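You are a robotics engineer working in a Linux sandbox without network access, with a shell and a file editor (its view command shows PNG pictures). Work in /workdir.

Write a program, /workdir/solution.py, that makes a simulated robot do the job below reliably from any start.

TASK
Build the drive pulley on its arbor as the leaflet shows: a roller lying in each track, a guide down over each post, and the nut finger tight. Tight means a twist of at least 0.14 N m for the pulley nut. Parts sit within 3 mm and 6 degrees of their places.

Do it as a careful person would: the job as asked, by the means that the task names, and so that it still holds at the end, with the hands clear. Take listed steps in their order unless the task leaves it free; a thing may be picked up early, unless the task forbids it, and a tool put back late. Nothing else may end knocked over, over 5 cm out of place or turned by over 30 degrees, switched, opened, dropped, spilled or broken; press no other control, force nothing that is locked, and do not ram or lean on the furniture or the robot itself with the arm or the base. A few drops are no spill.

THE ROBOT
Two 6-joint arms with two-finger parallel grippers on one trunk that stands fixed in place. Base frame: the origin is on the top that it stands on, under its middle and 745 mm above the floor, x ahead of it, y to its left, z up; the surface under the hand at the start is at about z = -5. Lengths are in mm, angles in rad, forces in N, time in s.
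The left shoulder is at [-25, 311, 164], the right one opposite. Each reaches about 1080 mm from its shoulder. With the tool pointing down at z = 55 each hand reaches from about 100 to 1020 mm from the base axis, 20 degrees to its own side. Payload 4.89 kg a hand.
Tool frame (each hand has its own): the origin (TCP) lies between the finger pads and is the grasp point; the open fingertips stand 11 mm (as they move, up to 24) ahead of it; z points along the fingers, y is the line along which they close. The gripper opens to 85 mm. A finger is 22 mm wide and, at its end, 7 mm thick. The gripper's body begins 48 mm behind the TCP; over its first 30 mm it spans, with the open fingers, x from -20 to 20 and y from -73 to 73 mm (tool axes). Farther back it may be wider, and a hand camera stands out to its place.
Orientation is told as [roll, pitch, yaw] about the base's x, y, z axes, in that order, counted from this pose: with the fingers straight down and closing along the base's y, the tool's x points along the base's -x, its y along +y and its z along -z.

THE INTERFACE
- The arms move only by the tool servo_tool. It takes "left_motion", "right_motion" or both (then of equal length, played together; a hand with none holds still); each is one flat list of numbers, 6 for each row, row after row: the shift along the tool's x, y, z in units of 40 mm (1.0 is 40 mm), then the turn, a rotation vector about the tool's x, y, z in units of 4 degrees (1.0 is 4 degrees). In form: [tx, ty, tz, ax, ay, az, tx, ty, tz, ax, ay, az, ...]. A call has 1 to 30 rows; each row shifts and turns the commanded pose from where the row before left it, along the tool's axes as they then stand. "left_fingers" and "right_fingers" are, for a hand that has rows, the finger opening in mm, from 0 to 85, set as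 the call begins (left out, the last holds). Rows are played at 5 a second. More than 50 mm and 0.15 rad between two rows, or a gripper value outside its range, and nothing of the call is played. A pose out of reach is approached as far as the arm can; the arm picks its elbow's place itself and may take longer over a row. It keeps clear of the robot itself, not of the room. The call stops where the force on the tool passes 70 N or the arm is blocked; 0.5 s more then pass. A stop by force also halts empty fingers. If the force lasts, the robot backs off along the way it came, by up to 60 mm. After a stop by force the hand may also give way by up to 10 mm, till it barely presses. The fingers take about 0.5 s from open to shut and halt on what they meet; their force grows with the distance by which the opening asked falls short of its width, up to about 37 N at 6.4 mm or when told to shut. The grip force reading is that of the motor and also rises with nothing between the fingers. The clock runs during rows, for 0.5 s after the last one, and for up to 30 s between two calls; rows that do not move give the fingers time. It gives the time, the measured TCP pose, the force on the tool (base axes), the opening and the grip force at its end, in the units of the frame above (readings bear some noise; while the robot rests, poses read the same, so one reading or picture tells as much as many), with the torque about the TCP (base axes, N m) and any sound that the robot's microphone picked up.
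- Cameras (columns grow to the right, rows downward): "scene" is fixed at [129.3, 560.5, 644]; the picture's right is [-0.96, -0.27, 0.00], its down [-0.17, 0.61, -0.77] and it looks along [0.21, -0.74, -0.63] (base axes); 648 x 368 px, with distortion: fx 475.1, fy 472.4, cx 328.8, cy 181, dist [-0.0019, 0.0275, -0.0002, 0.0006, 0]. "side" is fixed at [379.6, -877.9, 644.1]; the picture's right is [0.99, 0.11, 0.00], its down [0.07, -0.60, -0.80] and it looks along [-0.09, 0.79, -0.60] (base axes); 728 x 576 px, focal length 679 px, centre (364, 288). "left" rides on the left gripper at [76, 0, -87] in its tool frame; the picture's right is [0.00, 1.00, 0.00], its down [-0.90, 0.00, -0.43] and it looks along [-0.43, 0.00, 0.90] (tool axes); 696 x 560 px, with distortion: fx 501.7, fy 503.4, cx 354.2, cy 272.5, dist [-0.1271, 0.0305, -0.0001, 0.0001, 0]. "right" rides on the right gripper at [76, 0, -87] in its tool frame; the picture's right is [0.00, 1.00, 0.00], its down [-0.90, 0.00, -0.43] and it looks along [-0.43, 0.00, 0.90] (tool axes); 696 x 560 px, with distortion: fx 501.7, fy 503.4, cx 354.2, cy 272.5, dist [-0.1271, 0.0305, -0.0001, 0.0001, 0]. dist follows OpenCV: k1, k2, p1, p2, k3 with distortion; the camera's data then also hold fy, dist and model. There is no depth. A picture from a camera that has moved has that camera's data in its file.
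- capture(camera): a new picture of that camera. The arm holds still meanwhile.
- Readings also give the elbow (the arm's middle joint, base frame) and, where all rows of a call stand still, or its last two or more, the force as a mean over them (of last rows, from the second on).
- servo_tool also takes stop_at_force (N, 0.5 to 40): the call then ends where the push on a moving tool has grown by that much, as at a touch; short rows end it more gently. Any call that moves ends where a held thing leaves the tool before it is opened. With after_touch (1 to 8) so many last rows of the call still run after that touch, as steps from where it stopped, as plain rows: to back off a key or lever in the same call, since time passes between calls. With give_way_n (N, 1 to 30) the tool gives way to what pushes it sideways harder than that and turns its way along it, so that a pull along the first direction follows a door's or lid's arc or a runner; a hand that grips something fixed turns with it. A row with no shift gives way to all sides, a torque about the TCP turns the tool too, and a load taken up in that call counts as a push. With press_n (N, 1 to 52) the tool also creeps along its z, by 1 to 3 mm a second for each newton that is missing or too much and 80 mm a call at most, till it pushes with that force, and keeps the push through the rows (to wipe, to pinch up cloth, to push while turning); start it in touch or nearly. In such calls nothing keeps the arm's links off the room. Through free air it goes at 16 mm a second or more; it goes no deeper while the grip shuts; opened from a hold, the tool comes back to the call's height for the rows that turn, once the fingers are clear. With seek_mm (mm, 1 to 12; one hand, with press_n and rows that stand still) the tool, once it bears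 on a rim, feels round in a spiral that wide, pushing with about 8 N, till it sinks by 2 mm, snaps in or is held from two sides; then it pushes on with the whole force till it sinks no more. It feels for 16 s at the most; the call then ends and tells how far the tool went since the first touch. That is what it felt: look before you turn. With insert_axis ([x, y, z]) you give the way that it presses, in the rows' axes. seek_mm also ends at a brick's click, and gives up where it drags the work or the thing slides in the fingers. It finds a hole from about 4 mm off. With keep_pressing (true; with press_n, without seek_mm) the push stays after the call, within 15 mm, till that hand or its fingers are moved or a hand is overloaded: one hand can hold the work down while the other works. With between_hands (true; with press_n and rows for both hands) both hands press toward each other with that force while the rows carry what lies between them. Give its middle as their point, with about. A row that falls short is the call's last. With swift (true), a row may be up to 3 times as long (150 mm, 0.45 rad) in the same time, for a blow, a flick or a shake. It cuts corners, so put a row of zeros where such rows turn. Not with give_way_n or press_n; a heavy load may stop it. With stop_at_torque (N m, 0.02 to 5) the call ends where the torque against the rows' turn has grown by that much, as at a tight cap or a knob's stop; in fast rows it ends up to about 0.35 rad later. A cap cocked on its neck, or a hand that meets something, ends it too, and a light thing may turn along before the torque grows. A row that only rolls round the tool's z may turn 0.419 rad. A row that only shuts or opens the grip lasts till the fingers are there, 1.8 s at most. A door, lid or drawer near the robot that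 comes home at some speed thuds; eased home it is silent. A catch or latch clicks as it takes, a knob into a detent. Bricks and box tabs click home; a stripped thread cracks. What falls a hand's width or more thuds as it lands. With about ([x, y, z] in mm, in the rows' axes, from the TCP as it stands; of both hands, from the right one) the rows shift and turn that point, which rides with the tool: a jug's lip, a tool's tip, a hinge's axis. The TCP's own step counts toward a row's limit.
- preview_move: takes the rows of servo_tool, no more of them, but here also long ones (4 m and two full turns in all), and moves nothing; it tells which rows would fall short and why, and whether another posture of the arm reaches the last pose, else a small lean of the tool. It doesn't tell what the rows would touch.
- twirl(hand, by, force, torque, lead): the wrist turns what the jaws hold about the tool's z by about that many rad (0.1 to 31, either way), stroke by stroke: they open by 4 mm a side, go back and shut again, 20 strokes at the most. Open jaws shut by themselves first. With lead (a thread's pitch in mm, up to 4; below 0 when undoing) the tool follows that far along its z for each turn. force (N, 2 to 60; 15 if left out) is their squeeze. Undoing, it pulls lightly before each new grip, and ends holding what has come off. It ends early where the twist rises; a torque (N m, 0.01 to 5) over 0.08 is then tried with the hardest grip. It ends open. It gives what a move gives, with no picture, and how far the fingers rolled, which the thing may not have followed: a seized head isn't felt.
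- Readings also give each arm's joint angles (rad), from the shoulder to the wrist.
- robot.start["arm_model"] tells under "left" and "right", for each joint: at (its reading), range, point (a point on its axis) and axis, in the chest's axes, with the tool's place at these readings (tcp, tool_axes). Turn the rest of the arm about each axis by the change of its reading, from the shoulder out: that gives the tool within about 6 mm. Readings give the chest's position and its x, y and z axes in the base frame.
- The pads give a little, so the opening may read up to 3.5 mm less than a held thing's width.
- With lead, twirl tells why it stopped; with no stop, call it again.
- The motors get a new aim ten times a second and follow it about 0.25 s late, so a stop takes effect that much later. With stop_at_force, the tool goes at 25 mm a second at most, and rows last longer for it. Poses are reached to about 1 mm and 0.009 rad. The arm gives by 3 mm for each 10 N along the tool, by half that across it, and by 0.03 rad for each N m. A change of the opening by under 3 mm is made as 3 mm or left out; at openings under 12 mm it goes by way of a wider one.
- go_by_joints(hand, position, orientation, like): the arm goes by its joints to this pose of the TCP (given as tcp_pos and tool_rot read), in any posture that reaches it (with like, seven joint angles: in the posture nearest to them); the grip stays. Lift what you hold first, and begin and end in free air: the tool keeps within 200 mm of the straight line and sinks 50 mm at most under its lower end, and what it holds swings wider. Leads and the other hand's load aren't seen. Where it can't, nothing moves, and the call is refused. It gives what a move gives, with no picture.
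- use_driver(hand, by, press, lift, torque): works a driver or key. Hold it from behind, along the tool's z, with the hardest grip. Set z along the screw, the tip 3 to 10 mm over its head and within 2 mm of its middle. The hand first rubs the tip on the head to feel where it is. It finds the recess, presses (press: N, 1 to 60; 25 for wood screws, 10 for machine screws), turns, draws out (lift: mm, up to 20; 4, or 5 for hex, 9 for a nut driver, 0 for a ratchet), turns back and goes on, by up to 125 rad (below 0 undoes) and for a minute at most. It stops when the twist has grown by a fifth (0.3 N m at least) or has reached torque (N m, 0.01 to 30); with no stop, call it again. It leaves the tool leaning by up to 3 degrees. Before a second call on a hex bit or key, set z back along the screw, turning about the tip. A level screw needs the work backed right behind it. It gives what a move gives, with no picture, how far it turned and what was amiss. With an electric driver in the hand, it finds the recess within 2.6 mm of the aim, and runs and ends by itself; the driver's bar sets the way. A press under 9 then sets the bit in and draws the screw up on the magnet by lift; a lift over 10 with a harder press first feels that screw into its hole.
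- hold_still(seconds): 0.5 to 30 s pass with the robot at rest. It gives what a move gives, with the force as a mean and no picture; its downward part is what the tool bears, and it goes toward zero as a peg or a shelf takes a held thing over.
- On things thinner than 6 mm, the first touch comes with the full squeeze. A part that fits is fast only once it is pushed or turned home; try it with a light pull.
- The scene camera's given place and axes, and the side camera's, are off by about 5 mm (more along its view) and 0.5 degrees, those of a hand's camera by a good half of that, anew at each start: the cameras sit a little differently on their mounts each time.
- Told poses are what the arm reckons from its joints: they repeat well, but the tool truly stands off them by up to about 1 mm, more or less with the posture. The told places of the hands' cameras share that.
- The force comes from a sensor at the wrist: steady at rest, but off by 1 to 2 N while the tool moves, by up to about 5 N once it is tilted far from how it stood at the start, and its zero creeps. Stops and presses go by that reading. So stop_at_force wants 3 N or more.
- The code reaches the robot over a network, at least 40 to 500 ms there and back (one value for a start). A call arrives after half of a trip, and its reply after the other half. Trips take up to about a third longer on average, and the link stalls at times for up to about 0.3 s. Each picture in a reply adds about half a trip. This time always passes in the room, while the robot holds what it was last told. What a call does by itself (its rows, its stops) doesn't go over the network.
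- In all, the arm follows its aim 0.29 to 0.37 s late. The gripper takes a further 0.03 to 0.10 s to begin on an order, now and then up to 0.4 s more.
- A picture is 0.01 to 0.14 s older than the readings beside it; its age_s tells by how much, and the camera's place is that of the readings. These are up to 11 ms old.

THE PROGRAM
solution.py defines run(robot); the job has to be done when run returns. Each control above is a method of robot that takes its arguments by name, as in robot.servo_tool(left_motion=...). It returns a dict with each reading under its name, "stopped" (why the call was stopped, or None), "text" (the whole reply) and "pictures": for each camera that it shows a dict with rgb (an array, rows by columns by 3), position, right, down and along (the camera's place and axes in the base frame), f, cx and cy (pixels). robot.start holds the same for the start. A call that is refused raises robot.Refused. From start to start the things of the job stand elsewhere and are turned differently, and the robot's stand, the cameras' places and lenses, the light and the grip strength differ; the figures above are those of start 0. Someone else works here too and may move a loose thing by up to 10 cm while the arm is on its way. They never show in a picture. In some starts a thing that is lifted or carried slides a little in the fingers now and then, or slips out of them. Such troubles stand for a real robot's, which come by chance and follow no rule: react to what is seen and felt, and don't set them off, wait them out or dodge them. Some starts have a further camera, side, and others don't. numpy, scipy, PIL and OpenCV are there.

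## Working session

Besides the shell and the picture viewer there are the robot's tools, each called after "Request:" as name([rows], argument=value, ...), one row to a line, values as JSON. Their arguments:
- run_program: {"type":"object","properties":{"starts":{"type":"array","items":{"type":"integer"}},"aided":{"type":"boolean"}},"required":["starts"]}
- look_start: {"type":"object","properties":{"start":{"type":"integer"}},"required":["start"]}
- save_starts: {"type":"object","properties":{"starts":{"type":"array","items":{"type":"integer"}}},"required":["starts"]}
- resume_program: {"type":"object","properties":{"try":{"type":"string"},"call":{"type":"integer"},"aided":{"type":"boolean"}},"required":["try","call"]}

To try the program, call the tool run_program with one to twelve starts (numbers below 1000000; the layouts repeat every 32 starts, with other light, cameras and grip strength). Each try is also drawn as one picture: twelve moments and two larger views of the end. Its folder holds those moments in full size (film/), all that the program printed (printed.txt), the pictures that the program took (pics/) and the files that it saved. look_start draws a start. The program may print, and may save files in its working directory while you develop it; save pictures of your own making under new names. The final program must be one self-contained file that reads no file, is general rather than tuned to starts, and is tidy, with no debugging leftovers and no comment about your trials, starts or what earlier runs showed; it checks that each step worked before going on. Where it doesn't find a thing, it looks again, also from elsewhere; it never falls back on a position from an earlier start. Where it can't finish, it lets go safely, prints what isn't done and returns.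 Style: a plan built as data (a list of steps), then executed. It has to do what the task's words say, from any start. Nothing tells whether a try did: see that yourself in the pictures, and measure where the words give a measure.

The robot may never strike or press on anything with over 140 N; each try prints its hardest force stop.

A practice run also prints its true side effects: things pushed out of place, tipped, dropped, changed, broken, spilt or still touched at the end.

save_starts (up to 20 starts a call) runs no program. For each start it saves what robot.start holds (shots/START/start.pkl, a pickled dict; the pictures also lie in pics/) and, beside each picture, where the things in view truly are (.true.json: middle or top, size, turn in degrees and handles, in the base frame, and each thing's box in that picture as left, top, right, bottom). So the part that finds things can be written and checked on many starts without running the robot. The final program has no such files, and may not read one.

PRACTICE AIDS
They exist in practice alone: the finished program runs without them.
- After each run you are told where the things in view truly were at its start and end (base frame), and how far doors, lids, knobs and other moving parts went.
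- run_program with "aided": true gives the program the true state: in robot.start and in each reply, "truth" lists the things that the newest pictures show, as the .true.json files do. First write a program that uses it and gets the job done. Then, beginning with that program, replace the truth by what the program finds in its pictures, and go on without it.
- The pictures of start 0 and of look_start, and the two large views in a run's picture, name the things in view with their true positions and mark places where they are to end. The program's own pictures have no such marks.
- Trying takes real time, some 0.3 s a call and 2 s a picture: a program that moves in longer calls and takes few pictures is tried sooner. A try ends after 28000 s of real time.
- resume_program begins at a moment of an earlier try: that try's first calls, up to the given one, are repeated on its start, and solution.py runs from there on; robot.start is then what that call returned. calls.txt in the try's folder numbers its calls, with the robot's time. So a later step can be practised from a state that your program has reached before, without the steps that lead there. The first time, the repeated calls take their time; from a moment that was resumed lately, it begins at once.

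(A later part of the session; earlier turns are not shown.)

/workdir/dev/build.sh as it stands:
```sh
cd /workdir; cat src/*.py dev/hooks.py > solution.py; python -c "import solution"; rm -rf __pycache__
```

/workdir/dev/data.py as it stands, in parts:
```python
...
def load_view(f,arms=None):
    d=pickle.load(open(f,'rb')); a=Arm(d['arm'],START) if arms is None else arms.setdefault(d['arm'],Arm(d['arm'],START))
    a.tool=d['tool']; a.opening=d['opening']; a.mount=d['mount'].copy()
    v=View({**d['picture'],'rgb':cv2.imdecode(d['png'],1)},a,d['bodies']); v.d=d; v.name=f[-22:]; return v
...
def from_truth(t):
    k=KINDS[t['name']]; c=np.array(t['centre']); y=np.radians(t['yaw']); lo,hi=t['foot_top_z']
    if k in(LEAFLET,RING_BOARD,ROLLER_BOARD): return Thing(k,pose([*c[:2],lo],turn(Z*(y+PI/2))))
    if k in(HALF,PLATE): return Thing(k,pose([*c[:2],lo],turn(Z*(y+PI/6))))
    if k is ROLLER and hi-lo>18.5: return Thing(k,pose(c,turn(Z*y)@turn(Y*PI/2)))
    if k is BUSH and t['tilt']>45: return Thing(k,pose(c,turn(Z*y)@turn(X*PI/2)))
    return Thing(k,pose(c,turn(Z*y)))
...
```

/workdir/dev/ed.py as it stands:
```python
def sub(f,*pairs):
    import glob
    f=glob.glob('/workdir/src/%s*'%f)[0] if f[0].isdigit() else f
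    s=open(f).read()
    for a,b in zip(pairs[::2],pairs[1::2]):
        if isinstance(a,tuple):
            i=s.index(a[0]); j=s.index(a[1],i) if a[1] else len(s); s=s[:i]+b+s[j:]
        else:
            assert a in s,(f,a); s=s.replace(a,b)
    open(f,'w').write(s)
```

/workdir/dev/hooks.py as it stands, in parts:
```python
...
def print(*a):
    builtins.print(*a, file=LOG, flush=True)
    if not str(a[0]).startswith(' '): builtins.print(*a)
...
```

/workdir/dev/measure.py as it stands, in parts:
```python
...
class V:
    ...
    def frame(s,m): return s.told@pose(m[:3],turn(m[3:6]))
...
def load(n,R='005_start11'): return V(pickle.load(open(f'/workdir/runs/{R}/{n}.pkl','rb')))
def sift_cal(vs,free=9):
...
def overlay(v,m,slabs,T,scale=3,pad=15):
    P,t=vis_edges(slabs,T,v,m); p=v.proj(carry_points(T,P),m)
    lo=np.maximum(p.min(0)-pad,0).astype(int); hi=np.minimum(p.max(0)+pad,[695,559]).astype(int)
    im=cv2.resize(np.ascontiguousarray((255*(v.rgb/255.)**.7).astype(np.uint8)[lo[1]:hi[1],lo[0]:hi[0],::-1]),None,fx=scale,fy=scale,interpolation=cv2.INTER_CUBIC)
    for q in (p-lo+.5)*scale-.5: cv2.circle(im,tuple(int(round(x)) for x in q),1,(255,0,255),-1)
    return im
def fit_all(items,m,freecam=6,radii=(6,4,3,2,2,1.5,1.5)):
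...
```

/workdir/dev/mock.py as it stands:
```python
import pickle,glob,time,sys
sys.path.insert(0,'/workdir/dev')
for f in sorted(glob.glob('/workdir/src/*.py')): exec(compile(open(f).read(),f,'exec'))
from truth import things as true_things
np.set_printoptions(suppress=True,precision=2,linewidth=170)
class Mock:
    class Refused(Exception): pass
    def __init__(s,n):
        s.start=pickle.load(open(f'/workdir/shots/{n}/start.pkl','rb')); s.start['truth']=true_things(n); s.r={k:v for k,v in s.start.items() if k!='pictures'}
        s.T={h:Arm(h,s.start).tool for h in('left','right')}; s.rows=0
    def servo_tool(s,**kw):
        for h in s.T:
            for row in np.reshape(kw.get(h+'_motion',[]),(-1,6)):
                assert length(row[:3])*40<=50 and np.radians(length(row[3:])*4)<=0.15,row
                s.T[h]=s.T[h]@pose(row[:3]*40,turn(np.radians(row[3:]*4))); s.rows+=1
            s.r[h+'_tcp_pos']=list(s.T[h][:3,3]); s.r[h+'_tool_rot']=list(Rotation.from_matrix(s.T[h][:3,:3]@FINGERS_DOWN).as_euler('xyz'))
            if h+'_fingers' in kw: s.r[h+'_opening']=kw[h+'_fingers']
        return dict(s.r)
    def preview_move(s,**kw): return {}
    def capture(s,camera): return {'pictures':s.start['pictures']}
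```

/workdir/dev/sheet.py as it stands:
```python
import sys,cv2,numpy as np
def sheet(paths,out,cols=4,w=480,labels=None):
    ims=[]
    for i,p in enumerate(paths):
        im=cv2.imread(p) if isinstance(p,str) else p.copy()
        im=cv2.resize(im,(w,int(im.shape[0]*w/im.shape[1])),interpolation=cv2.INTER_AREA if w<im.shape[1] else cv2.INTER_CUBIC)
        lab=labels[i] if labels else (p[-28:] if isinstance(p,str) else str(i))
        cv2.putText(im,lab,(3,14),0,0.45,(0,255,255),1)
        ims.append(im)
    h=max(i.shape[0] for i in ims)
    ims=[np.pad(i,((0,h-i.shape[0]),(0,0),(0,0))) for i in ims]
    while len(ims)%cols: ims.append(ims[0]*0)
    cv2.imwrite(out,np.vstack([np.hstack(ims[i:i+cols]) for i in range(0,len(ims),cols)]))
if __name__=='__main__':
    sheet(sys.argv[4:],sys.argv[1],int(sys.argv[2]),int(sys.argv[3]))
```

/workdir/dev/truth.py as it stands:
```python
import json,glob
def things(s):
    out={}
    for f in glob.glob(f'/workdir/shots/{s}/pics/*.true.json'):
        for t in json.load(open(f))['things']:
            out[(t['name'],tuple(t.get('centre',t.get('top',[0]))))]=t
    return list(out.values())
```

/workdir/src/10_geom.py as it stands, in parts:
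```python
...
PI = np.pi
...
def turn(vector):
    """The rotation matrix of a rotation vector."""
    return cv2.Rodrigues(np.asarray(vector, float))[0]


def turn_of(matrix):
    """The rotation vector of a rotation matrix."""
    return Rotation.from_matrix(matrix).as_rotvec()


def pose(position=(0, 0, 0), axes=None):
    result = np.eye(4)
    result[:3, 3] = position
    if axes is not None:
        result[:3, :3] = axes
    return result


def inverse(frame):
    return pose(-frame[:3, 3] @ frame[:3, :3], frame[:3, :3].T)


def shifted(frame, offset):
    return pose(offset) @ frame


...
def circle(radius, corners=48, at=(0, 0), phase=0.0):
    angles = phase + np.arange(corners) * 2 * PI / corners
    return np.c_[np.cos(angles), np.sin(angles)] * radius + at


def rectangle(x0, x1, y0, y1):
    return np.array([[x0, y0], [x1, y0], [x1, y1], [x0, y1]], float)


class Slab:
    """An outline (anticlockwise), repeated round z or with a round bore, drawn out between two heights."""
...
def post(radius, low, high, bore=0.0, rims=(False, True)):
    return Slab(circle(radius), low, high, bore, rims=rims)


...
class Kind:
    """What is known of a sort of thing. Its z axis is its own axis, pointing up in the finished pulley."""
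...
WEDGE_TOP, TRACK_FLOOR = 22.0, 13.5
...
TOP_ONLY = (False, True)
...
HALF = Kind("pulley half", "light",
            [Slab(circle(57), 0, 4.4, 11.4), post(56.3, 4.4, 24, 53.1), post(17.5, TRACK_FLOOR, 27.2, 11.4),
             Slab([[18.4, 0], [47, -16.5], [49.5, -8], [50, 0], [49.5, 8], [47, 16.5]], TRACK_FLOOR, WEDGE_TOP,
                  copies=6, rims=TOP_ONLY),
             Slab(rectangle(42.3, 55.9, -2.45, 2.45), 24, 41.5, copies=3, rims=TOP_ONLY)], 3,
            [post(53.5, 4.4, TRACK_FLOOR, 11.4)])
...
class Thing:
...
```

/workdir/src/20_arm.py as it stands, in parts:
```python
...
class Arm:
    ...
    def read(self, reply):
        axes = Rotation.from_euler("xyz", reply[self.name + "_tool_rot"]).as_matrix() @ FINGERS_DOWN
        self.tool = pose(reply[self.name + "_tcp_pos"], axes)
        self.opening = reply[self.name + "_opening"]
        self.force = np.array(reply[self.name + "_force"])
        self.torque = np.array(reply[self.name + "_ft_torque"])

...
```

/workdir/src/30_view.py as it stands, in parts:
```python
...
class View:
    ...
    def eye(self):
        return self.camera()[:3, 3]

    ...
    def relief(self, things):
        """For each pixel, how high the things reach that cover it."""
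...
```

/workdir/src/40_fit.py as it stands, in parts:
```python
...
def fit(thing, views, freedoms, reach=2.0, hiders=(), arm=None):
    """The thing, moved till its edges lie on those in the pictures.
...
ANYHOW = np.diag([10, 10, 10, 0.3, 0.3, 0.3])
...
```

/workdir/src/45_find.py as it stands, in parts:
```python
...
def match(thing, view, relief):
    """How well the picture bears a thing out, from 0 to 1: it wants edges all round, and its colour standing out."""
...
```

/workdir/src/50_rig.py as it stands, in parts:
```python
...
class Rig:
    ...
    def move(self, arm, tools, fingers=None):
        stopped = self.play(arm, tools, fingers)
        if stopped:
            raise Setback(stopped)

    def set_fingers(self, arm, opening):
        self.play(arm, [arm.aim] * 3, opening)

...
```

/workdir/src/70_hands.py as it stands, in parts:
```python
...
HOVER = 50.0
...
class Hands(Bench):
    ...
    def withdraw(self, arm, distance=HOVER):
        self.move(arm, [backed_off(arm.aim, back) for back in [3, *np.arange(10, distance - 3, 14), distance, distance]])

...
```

```bash
cd /workdir/dev && cat > e5.py <<'E'
from measure import *
from sheet import sheet
vs=[load('half%d'%k) for k in range(8)]
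m=sift_cal([load(n) for n in ('arbor0','arbor1','arbor2','ring0','ring1','ring2','plate0','half0','half3')],6)
def half(R=57,ri=53.1,rim=24,hub=17.5,hubz=27.2,bore=11.4,wz=22,whw=9.2,wr=52.5,p0=42.3,p1=55.9,phw=2.45,pz=41.5,F=57,fz=4.4):
    t=np.linspace(-1,1,7)*(PI/6-np.arcsin(whw/wr))
    return [Slab(circle(F), 0, fz, 11.4),Slab(circle(R), fz, rim, ri,rims=TOP_ONLY), post(hub, TRACK_FLOOR, hubz, bore),
             Slab(np.vstack([[2*whw,0],wr*np.c_[np.cos(t),np.sin(t)]]), TRACK_FLOOR, wz, copies=6, rims=TOP_ONLY),
             Slab(rectangle(p0, p1, -phw, phw), 24, pz, copies=3, rims=TOP_ONLY),post(53.5,0,13.5,11.4,rims=(False,False))]
from truth import things
T=things(11); T=T if isinstance(T,list) else list(T.values()); t=[t for t in T if t['name']=='pulley half'][0]; print(t)
it=[half,dict(R=56.7,ri=53.1,rim=24,hub=17.5,hubz=27.2,bore=11.4,wz=23,whw=9.1,p0=42,p1=55.6,phw=2.45,pz=41.5,F=57,fz=4.4),np.array([*t['centre'][:2],t['foot_top_z'][0],np.radians(t['yaw']+30)]),vs]
m=fit_all([it],m,6,(5,3,2,2,1.5,1.5,1.5))
T=pose(it[2][:3],turn(Z*it[2][3]))
sheet([overlay(v,m,half(**it[1]),T,4) for v in (vs[0],vs[3],vs[5],vs[7])],'/tmp/a.png',2,800)
E
python e5.py
```

```text
77 0.2752695012360119 [-5.8580e-01 -2.8959e+00  7.2858e+00 -3.3900e-02 -3.3000e-03 -8.6000e-03
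  0.0000e+00  0.0000e+00  0.0000e+00]
{'name': 'pulley half', 'centre': [454.0, 238.0, 18.0], 'size': [114.0, 114.0, 43.0], 'yaw': 144.0, 'tilt': 0, 'foot_top_z': [-4.0, 39.0], 'box': [597, 35, 723, 200]}
rms 0.2932125287539137 [-1.0462e+00 -3.2095e+00  6.1743e+00 -3.9000e-02 -1.0000e-03 -6.1000e-03
  0.0000e+00  0.0000e+00  0.0000e+00]
half [453.85 237.87  -2.82   3.04] {'R': 56.93, 'ri': 53.28, 'rim': 23.73, 'hub': 17.69, 'hubz': 25.24, 'bore': 11.58, 'wz': 22.7, 'whw': 9.27, 'p0': 42.52, 'p1': 56.09, 'phw': 2.36, 'pz': 41.31, 'F': 57.02, 'fz': 3.71}
```

View /tmp/a.png

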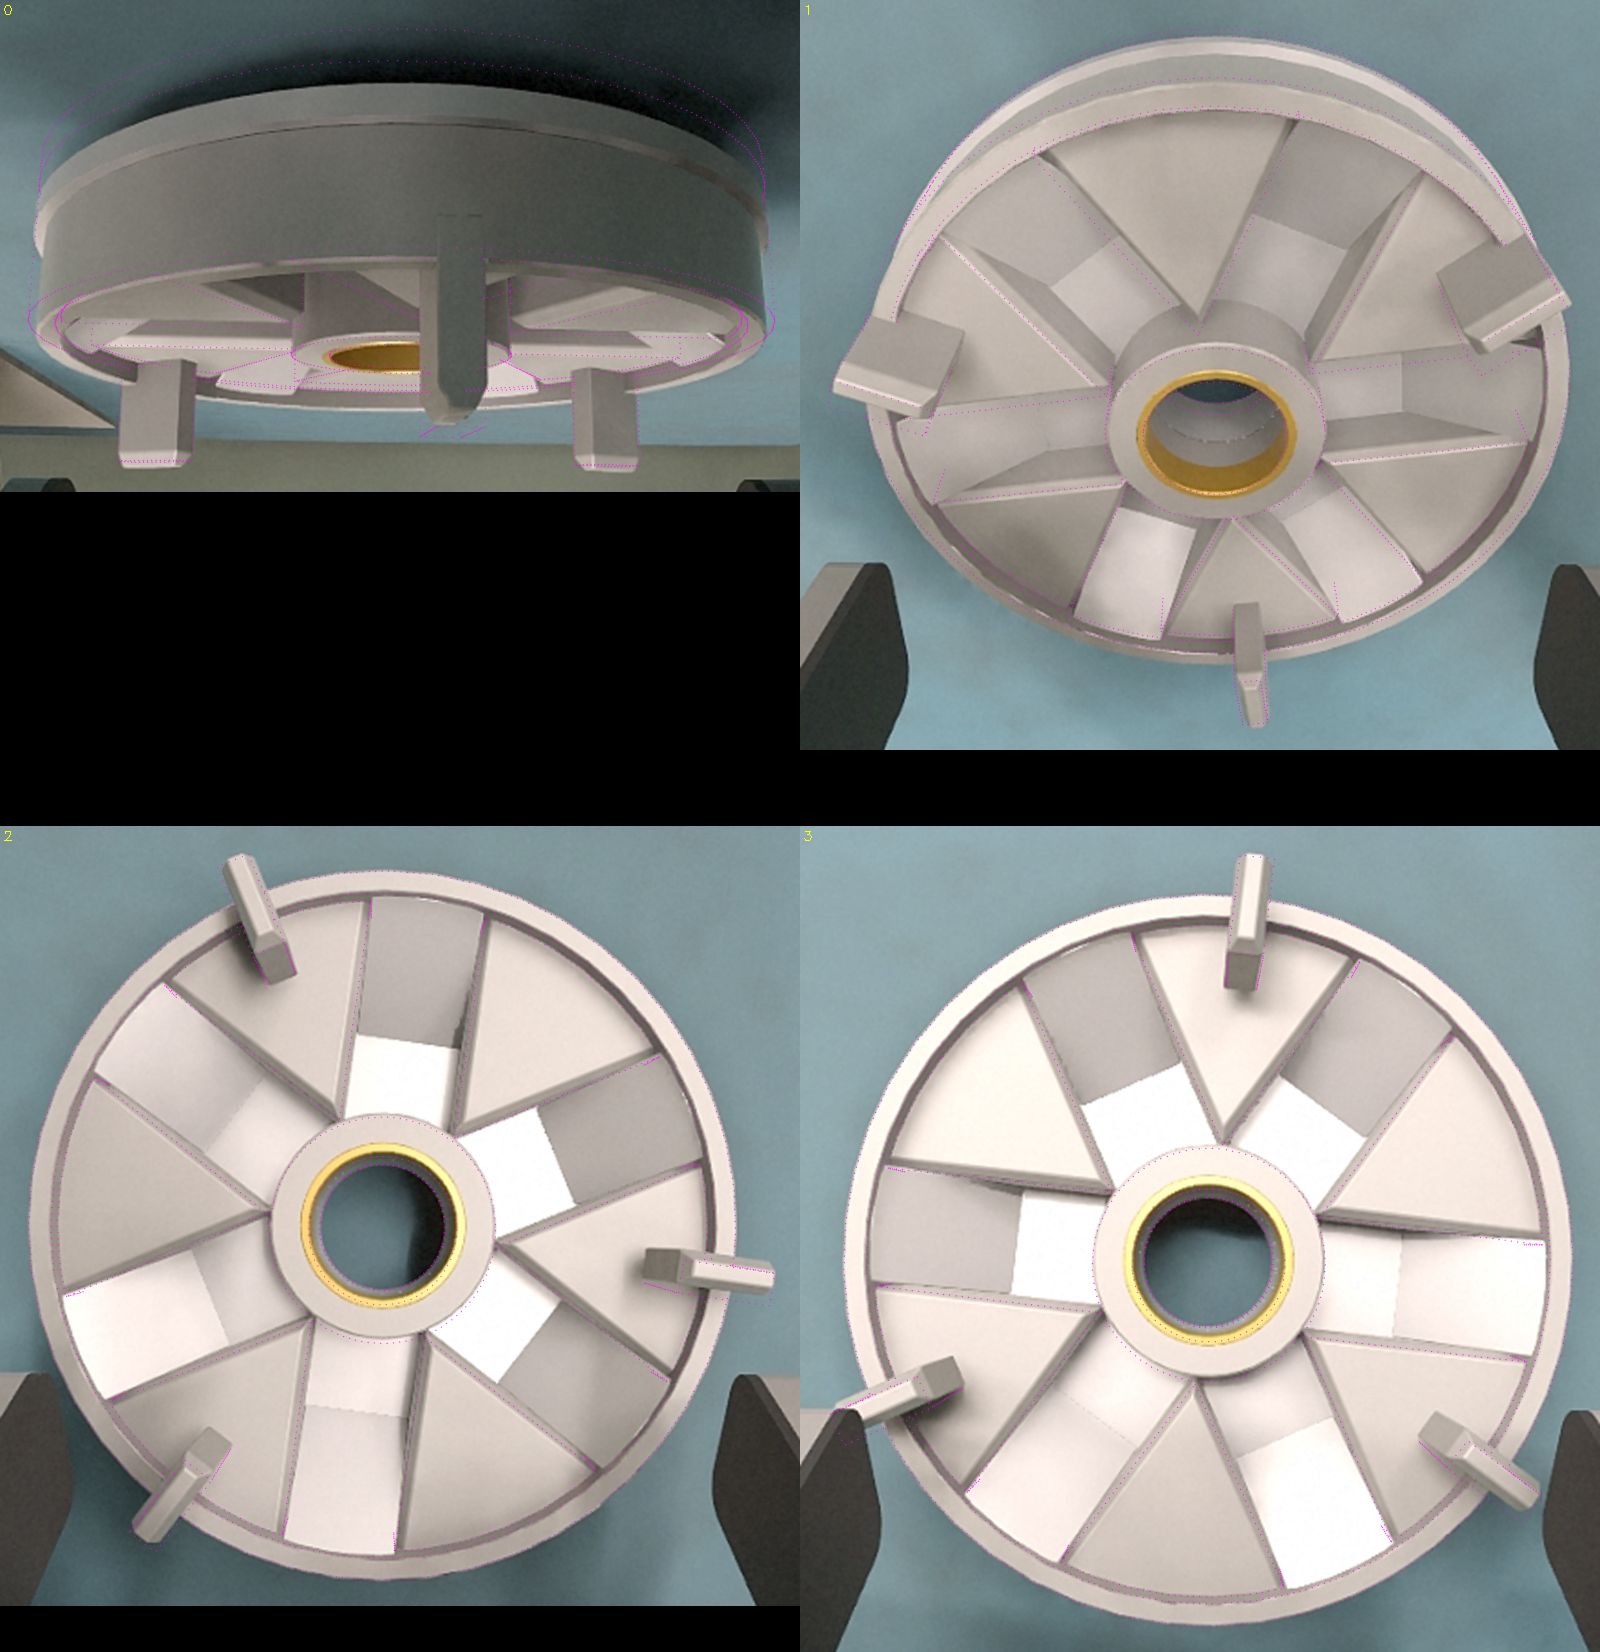

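```bash
cd /workdir/dev && head -12 m2.py; sed -i 's/^m=sift_cal.*/m=sift_cal(vs,6)/' e5.py; python e5.py
```

```text
from measure import *
np.set_printoptions(suppress=True,precision=4,linewidth=150)
m=np.load('mL.npy')
a0,a1,a2=[load(f'arbor{i}') for i in range(3)]
def arbor(rc=20,hc=30,rs=7.,hs=78,rt=5.,ht=97): return [Slab(rectangle(-65,65,-55,55),0,8),Slab(circle(rc),14,hc,rims=(0,1)),Slab(circle(rs),hc,hs,rims=(0,1)),Slab(circle(rt),ht-1.5,ht,rims=(0,1))]
def plate_outline(R,w,r):
    a=np.arcsin(w/R); arc=np.linspace(a,2*PI/3-a,24); seg=np.vstack([[[r,-w],[r,w]],np.c_[np.cos(arc),np.sin(arc)]*R])
    return np.vstack([seg@turn(Z*k*2*PI/3)[:2,:2].T for k in range(3)])
def plate(w=8,r=36,rh=13.3,hh=12.5,rb=7.4): return [Slab(plate_outline(51,w,r),0,2.5,bore=rb),Slab(circle(rh),2.5,hh,bore=rb,rims=(0,1))]
def half(h0=4,R=56,Ri=53,h=24,rh=17.5,hh=27,rb=11.4,p0=42,p1=56,pw=2.5,ph=41.5):
    return [Slab(circle(57),0,h0),Slab(circle(R),h0,h,bore=Ri,rims=(0,1)),Slab(circle(rh),14,hh,bore=rb,rims=(0,1))]+[Slab(rectangle(p0,p1,-pw,pw),h,ph,frame=spun(k*2*PI/3),rims=(0,1)) for k in range(3)]
def U(x0,x1,w,s,sw): return np.array([[x0,-w],[x1,-w],[x1,-sw],[s,-sw],[s,sw],[x1,sw],[x1,w],[x0,w]])
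90 0.33492571946839766 [ 9.602400e+00  1.323300e+00 -1.159961e+02 -1.820000e-02 -3.670000e-02
  1.070000e-02  0.000000e+00  0.000000e+00  0.000000e+00]
{'name': 'pulley half', 'centre': [454.0, 238.0, 18.0], 'size': [114.0, 114.0, 43.0], 'yaw': 144.0, 'tilt': 0, 'foot_top_z': [-4.0, 39.0], 'box': [597, 35, 723, 200]}
rms 0.26427704915378925 [ 8.024800e+00  3.369000e-01 -1.174558e+02 -2.110000e-02 -3.140000e-02
  3.800000e-03  0.000000e+00  0.000000e+00  0.000000e+00]
half [453.92 238.06  -3.39   3.04] {'R': 56.25, 'ri': 53.75, 'rim': 23.62, 'hub': 18.21, 'hubz': 25.53, 'bore': 11.41, 'wz': 22.27, 'whw': 9.47, 'p0': 41.18, 'p1': 54.83, 'phw': 2.47, 'pz': 40.39, 'F': 58.0, 'fz': 2.4}
```

```bash
cd /workdir/dev && sed -i "s/^m=sift_cal.*/m=np.load('mL.npy')/" e5.py; python e5.py
```

```text
{'name': 'pulley half', 'centre': [454.0, 238.0, 18.0], 'size': [114.0, 114.0, 43.0], 'yaw': 144.0, 'tilt': 0, 'foot_top_z': [-4.0, 39.0], 'box': [597, 35, 723, 200]}
rms 0.2746913700958126 [-1.7122e+00  1.8489e+00  7.1428e+00 -8.9000e-03  2.7000e-03 -3.5000e-03
  0.0000e+00  0.0000e+00  0.0000e+00]
half [453.87 237.77  -2.93   3.04] {'R': 56.88, 'ri': 52.98, 'rim': 22.84, 'hub': 17.45, 'hubz': 26.01, 'bore': 11.4, 'wz': 21.54, 'whw': 9.03, 'p0': 42.03, 'p1': 55.39, 'phw': 2.44, 'pz': 39.75, 'F': 56.61, 'fz': 3.53}
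```

View /tmp/a.png

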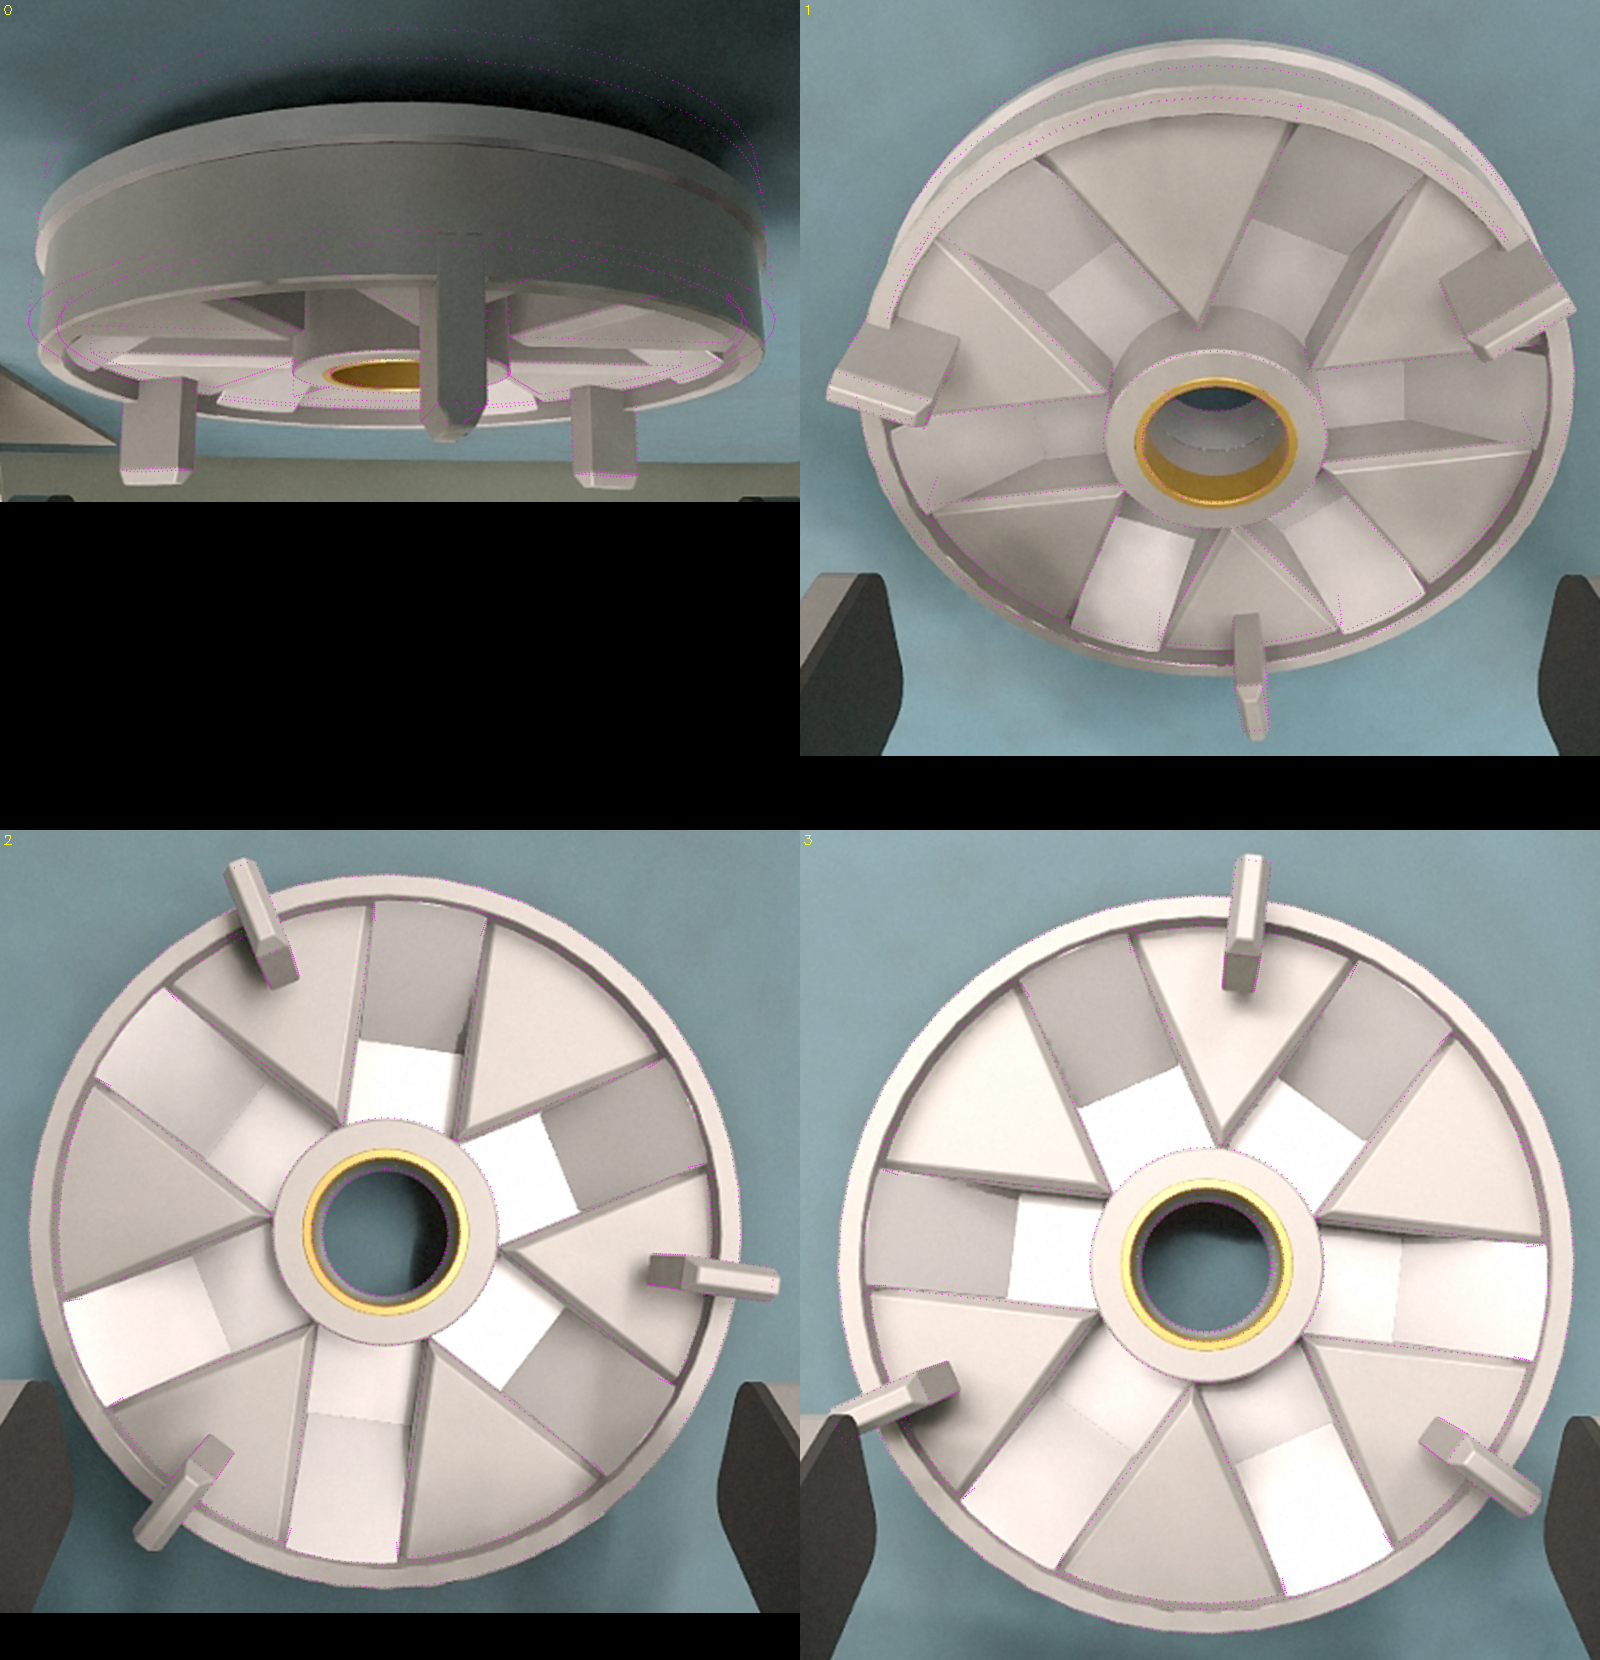

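```bash
cd /workdir/dev && python - <<'E'
s=open('e5.py').read()
s=s.replace("F=57,fz=4.4):","F=57,fz=4.4,f0=0):").replace("Slab(circle(F), 0, fz, 11.4)","Slab(circle(F), f0, fz, 30)").replace("post(53.5,0,13.5,11.4,rims=(False,False))","post(53.5,f0,13.5,11.4,rims=(False,False))")
s=s.replace("dict(R=56.7,ri=53.1,rim=24,hub=17.5,hubz=27.2,bore=11.4,wz=23,whw=9.1,p0=42,p1=55.6,phw=2.45,pz=41.5,F=57,fz=4.4)","dict(R=56,ri=52,rim=27,hub=17.5,hubz=27.2,bore=11.4,wz=24,whw=9.1,wr=51,p0=42,p1=55.6,phw=2.45,pz=41.5,F=57,fz=12.5,f0=9)")
s=s.replace("(vs[0],vs[3],vs[5],vs[7])","(vs[0],vs[1],vs[3],vs[5])").replace(",2,800",",2,700")
open('e5.py','w').write(s)
E
python e5.py
```

```text
{'name': 'pulley half', 'centre': [454.0, 238.0, 18.0], 'size': [114.0, 114.0, 43.0], 'yaw': 144.0, 'tilt': 0, 'foot_top_z': [-4.0, 39.0], 'box': [597, 35, 723, 200]}
rms 0.263496613129968 [-1.3276e+00  2.4840e+00 -1.7888e+00 -5.4000e-03 -1.0000e-04 -1.9000e-03
  0.0000e+00  0.0000e+00  0.0000e+00]
half [453.87 237.74  -2.86   3.03] {'R': 58.81, 'ri': 55.25, 'rim': 27.13, 'hub': 18.52, 'hubz': 26.13, 'bore': 12.1, 'wz': 23.0, 'whw': 9.61, 'wr': 55.16, 'p0': 44.6, 'p1': 58.81, 'phw': 2.58, 'pz': 40.78, 'F': 60.54, 'fz': 11.81, 'f0': 8.1}
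```

View /tmp/a.png

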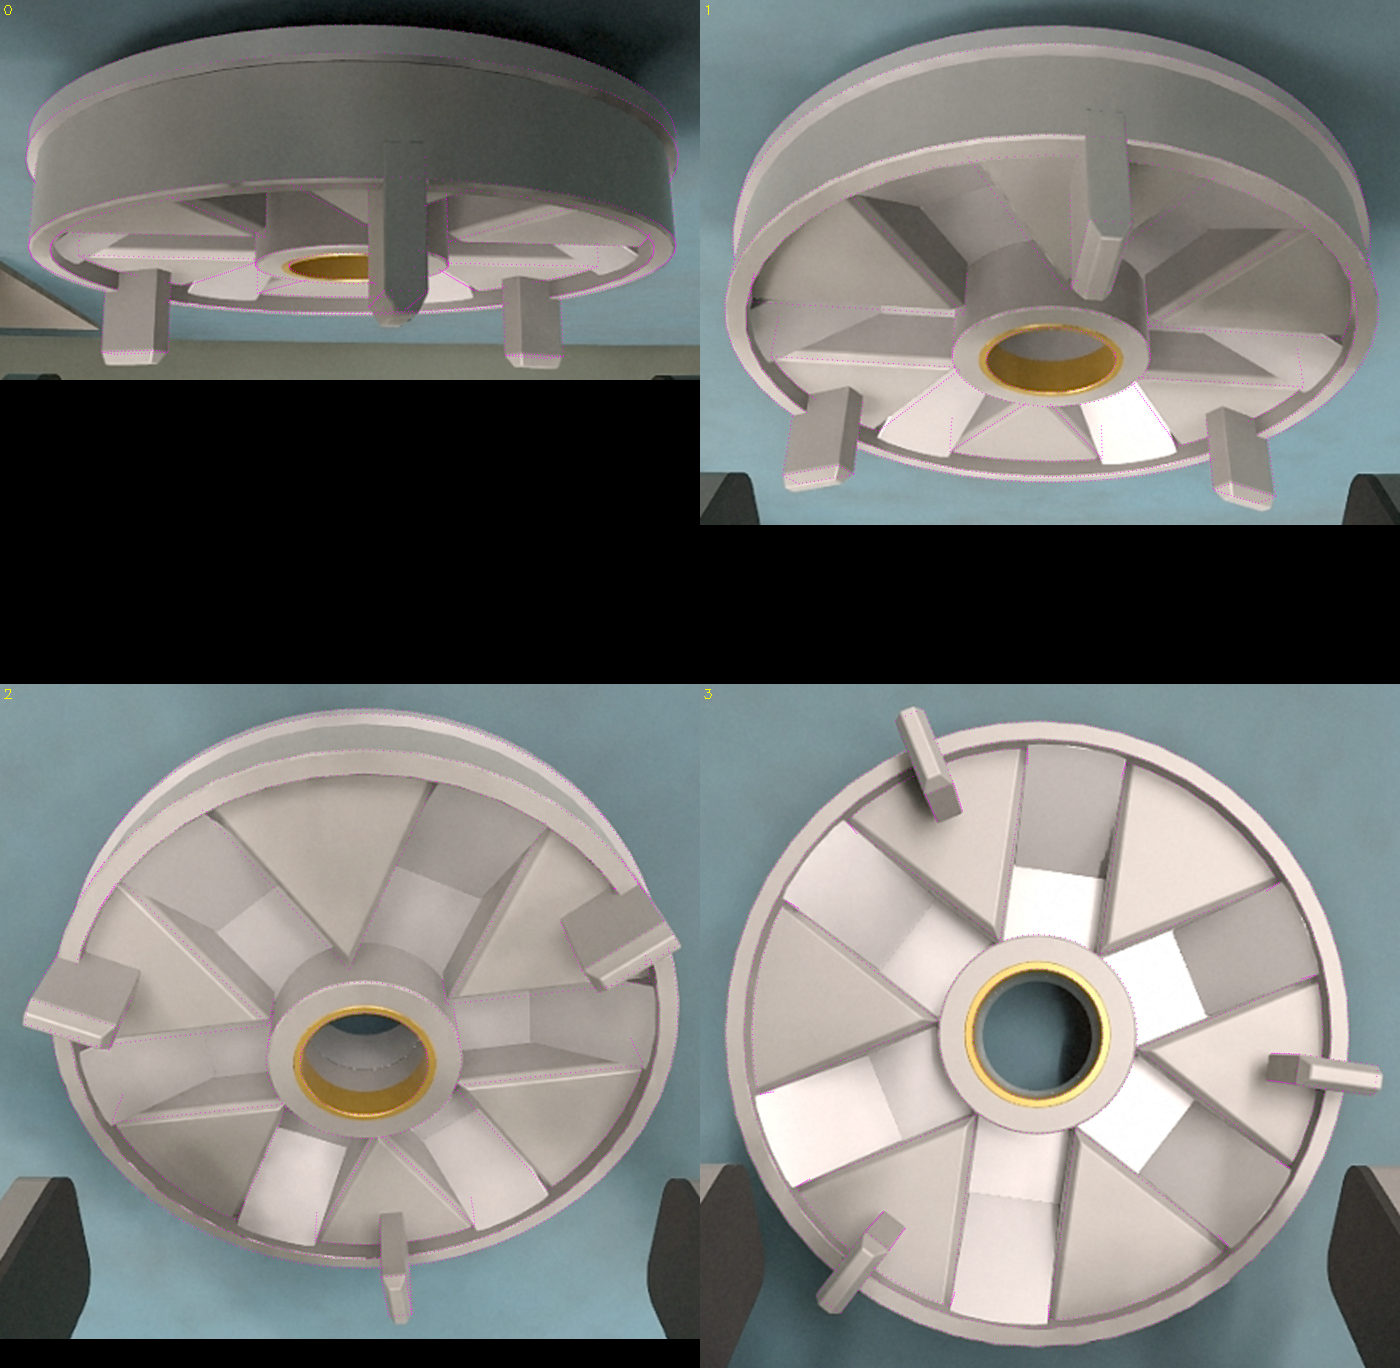

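```bash
cd /workdir/dev && sed -i 's/pz=41.5,F=57,fz=12.5/pz=41.5,fz=12.5/; s/dict(R=56,ri=52,rim=27,/dict(R=55.4,ri=52,rim=28,/; s/wr=51,/wr=51.9,/' e5.py && python e5.py; cat m2.py | tail -33; python m2.py 2>&1 | tail -8
```

```text
{'name': 'pulley half', 'centre': [454.0, 238.0, 18.0], 'size': [114.0, 114.0, 43.0], 'yaw': 144.0, 'tilt': 0, 'foot_top_z': [-4.0, 39.0], 'box': [597, 35, 723, 200]}
rms 0.26641174395579037 [-1.2451e+00  2.2328e+00  7.1577e+00 -6.0000e-03 -5.0000e-04 -2.1000e-03
  0.0000e+00  0.0000e+00  0.0000e+00]
half [453.86 237.75  -3.11   3.03] {'R': 55.34, 'ri': 52.01, 'rim': 27.19, 'hub': 17.43, 'hubz': 26.17, 'bore': 11.41, 'wz': 22.5, 'whw': 8.98, 'wr': 52.32, 'p0': 42.0, 'p1': 55.4, 'phw': 2.44, 'pz': 39.94, 'fz': 12.69, 'f0': 9.19}
def guide(a=7.9,w=10,s=0,sw=2.9,h0=8,f0=-5,fw=7.5): return [Slab(U(-a,a,w,s,sw),h0,17),Slab(U(f0,a,fw,s,sw),1.5,h0,rims=(1,0))]
import inspect
D=lambda f:{k:float(v.default) for k,v in inspect.signature(f).parameters.items()}
items=[[arbor,D(arbor),np.r_[298.5,-80,-4.3,np.radians(82.3)],[a0,a1,a2]],
[plate,D(plate),np.r_[363,72,-4.3,np.radians(104+30)],[load(f'plate{i}') for i in range(4)]],
[half,D(half),np.r_[454,238,-4.3,np.radians(144+30)],[load(f'half{i}') for i in range(8)]],
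[guide,D(guide),np.r_[250,150,-4.3,np.radians(96)],[load(f'guide{i}') for i in (0,2,3,4)]]]
m=fit_all(items,m,radii=(4,3,3,2,2,1.5,1.5))
np.save('mL2.npy',m)
np.set_printoptions(precision=1)
T=pose(items[2][2][:3],turn(Z*items[2][2][3]))
s=510/620
def P(px,ox,oy): return (np.array(px,float)-[ox,oy])*s+[100,60]
h1=load('half1');h7=load('half7');h2=load('half2')
# rectified vertical plane through a track wall, in half coordinates
def rect(v,T,o,u,w,ur,wr,k=10):
    a,b=np.meshgrid(np.arange(*ur,1/k),np.arange(*wr,1/k)[::-1])
    p=v.proj(carry_points(T,o+a[...,None]*u+b[...,None]*w),m).astype(np.float32)
    im=cv2.remap(np.ascontiguousarray(v.rgb[:,:,::-1]),p,None,cv2.INTER_CUBIC)
    for x in range(-100,150,5):
        if ur[0]<x<ur[1]:
            for y in range(-200,150,5):
                if wr[0]<y<wr[1]: cv2.circle(im,(int((x-ur[0])*k),int((wr[1]-y)*k)),1,(0,255,255),-1)
            if x%(10 if k>4 else 20)==0: cv2.putText(im,str(x),(int((x-ur[0])*k)-8,im.shape[0]-3),0,.4,(0,255,255))
    for y in range(-200,150,10):
        if wr[0]<y<wr[1]: cv2.putText(im,str(y),(0,int((wr[1]-y)*k)+4),0,.4,(0,255,255))
    return im
ims=[rect(h1,T,-X*9,Y,Z,(0,62),(-3,45))]
g=load('gripA'); G=pose(g.d['reading']['right_tcp_pos']); ims.append(rect(g,G,0*X,X,Z,(-120,80),(-30,170),3))
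g=load('grip20'); G=pose(g.d['reading']['right_tcp_pos']); ims.append(rect(g,G,11*Y,X,Z,(-20,80),(-30,70),6))
ims.append(rect(a0,pose(items[0][2][:3]),0*X,np.array([np.sin(1.5),np.cos(1.5),0]),Z,(-20,20),(62,102),15))
from sheet import sheet
sheet(ims,'../view/a.png',4,490)
rms 0.26506967842130047 [-1.6069  2.1812  6.1343 -0.0072  0.0015 -0.0015  0.      0.      0.    ]
arbor [298.81 -80.13  -4.52   1.43] {'rc': 20.1, 'hc': 31.0, 'rs': 7.0, 'hs': 78.1, 'rt': 5.01, 'ht': 97.3}
plate [362.69  71.84  -3.74   2.33] {'w': 7.87, 'r': 35.94, 'rh': 13.29, 'hh': 11.95, 'rb': 7.37}
half [453.93 237.78  -3.95   3.03] {'h0': 4.29, 'R': 56.34, 'Ri': 53.11, 'h': 23.91, 'rh': 17.57, 'hh': 27.12, 'rb': 11.45, 'p0': 42.32, 'p1': 55.84, 'pw': 2.45, 'ph': 40.96}
guide [249.96 149.6   -4.21   1.66] {'a': 8.06, 'w': 10.11, 's': -0.4, 'sw': 3.03, 'h0': 8.7, 'f0': -4.4, 'fw': 7.06}
```

```bash
cd /workdir/dev && python - <<'E'
from ed import sub
sub('10','WEDGE_TOP, TRACK_FLOOR = 22.0, 13.5','TRACK_FLOOR = 13.5\nWEDGE = [[18, 0], [48.9, -17.8], [51.2, -9], [52, 0], [51.2, 9], [48.9, 17.8]]',
('HALF = Kind','ROLLER = Kind'),'''HALF = Kind("pulley half", "light",
            [Slab(circle(57), 10.2, TRACK_FLOOR, 15), post(55.4, TRACK_FLOOR, 28.1, 52), Slab(circle(17.45), 0, 27.2, 11.4),
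             Slab(WEDGE, 23.3, 23.7, copies=6, rims=TOP_ONLY),
             Slab(rectangle(42, 55.4, -2.45, 2.45), 24, 41.5, copies=3, rims=TOP_ONLY)], 3,
            [post(38, 5, 15, 11.6), Slab(WEDGE, TRACK_FLOOR, 24, copies=6)])
''')
sub('70',('    def withdraw','    def check_hold'),'''    def withdraw(self, arm, distance=HOVER, way=None):
        way = -arm.aim[:3, 2] if way is None else way
        self.move(arm, [shifted(arm.aim, back * way) for back in [3, *np.arange(10, distance - 3, 14), distance, distance]])

    def let_go(self, arm, opening, distance=HOVER, way=None):
        arm.load = None
        self.set_fingers(arm, opening)
        self.withdraw(arm, distance, way)

''',
'''        freedoms = np.diag([3, 0.5, 0.02, 0.001, 0.001, 0.1]) @ np.kron(np.eye(2), arm.tool[:3, :3].T)
''','''        closing = arm.tool[:3, 1]
        freedoms = np.diag([3, 0.5, 0.02, 0.001, 0.001, 0.1]) @ np.kron(np.eye(2), [np.cross(closing, Z), closing, Z])
''')
sub('80','ARBOR_TIP + 20 - foot)','ARBOR_TIP + 20 - foot, Z)',
'press_n=10, seek_mm=3)','press_n=10, seek_mm=3, insert_axis=(-arm.aim[2, :3]).tolist())','41.7, 36.8','41.5, 36.8')
E
cat > e4.py <<'E'
from data import *
V=[load_view('/workdir/runs/015_start2/v%03d.pkl'%n) for n in (33,34,35,36)]
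th=from_truth([t for t in V[0].d['truth'] if t['name']=='pulley half'][0])
for vs in ([V[0]],[V[1]],[V[2]],V[:2],V[:3]):
    f=fit(th,vs,ANYHOW,2); print(f.place,np.degrees(turn_of(f.frame[:3,:3])),match(f,vs[-1],vs[-1].relief([])))
v=V[2]; f=fit(th,[v],ANYHOW,2); print(inverse(v.tool)@f.frame)
v=V[3]; f=fit(Thing(HALF,v.tool@v.d['load'][1]),[v],ANYHOW,2); print(inverse(v.tool)@f.frame, v.d['load'][1])
E
python e4.py; sh build.sh
```

```text
[184.59  49.85  -0.27] [ 0.18  0.08 28.86] 0.7879490368068218
[184.29  49.5   -0.06] [ 0.15  0.05 28.92] 0.7887922648142751
[183.64  49.37  -0.29] [ 1.12  2.69 28.9 ] 0.39941255341638143
[184.33  49.5   -0.01] [-0.23  0.5  28.81] 0.777538958422559
[184.27  49.54  -0.01] [-0.07  0.76 28.84] 0.38192823731553227
[[ -0.45  -0.72   0.53 -17.85]
 [ -0.86   0.5   -0.05   0.72]
 [ -0.23  -0.48  -0.85  40.29]
 [  0.     0.     0.     1.  ]]
[[ -0.43  -0.74   0.53 -17.66]
 [ -0.87   0.5    0.     0.29]
 [ -0.27  -0.45  -0.85  40.15]
 [  0.     0.     0.     1.  ]] [[ -0.43  -0.74   0.52 -17.27]
 [ -0.87   0.5    0.    -0.  ]
 [ -0.26  -0.45  -0.85  39.3 ]
 [  0.     0.     0.     1.  ]]
```

Request:
run_program(starts=[2], aided=true)

```text
start 2: the program ran to its end; ended at 734 s after 394 calls; force stops 0; side effects: none; picture: runs/016_start2/film.png
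truly, at the start (base frame, mm): black spacer ring middle [449.0, -179.0, 18.0], turned -82.0 degrees; steel bush middle [405.0, -288.0, 16.0], turned -146.0 degrees; pulley half middle [185.0, 49.0, 20.0], turned -1.0 degrees; ramp plate middle [422.0, 116.0, 5.0], turned -83.0 degrees; pulley washer middle [456.0, -228.0, 18.0], turned -82.0 degrees; roller weight middle [274.0, -64.0, 9.0], turned -70.0 degrees; roller weight middle [539.0, -103.0, 9.0], turned 21.0 degrees; roller weight middle [225.0, -64.0, 9.0], turned 4.0 degrees; roller weight middle [163.0, -65.0, 9.0], turned 126.0 degrees; roller weight middle [463.0, -84.0, 9.0], turned 71.0 degrees; roller weight middle [164.0, -225.0, 9.0], turned -90.0 degrees; nylon guide middle [522.0, 92.0, 7.0], turned 74.0 degrees; nylon guide middle [330.0, 42.0, 7.0], turned -158.0 degrees; nylon guide middle [418.0, -446.0, 7.0], turned -166.0 degrees; pulley nut middle [296.0, 201.0, 5.0], turned 136.0 degrees; leaflet middle [691.0, 22.0, 132.0], turned -78.0 degrees
truly, at the end (base frame, mm): black spacer ring middle [368.0, -57.0, 30.0], turned 162.0 degrees; steel bush middle [368.0, -58.0, 49.0], turned -112.0 degrees; pulley half middle [368.0, -56.0, 73.0], turned -59.0 degrees; ramp plate middle [368.0, -58.0, 90.0], turned -175.0 degrees; pulley washer middle [456.0, -228.0, 18.0], turned -82.0 degrees; roller weight middle [382.0, -32.0, 72.0], turned -29.0 degrees; roller weight middle [383.0, -80.0, 76.0], turned 32.0 degrees; roller weight middle [355.0, -80.0, 77.0], turned -29.0 degrees; roller weight middle [341.0, -57.0, 75.0], turned 92.0 degrees; roller weight middle [355.0, -33.0, 73.0], turned 31.0 degrees; roller weight middle [396.0, -55.0, 73.0], turned -89.0 degrees; nylon guide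 middle [406.0, -76.0, 87.0], turned -26.0 degrees; nylon guide middle [330.0, 42.0, 7.0], turned -158.0 degrees; nylon guide middle [367.0, -35.0, 93.0], turned 69.0 degrees; pulley nut middle [296.0, 201.0, 5.0], turned 136.0 degrees; roller board middle [327.0, -254.0, 5.0], turned -83.0 degrees
! #394 v85 take: the fingers met something on their way to the nylon guide
Could not push a guide down over post 3: the fingers met something on their way to the nylon guide.
cpu 56 views 85 calls 394
```

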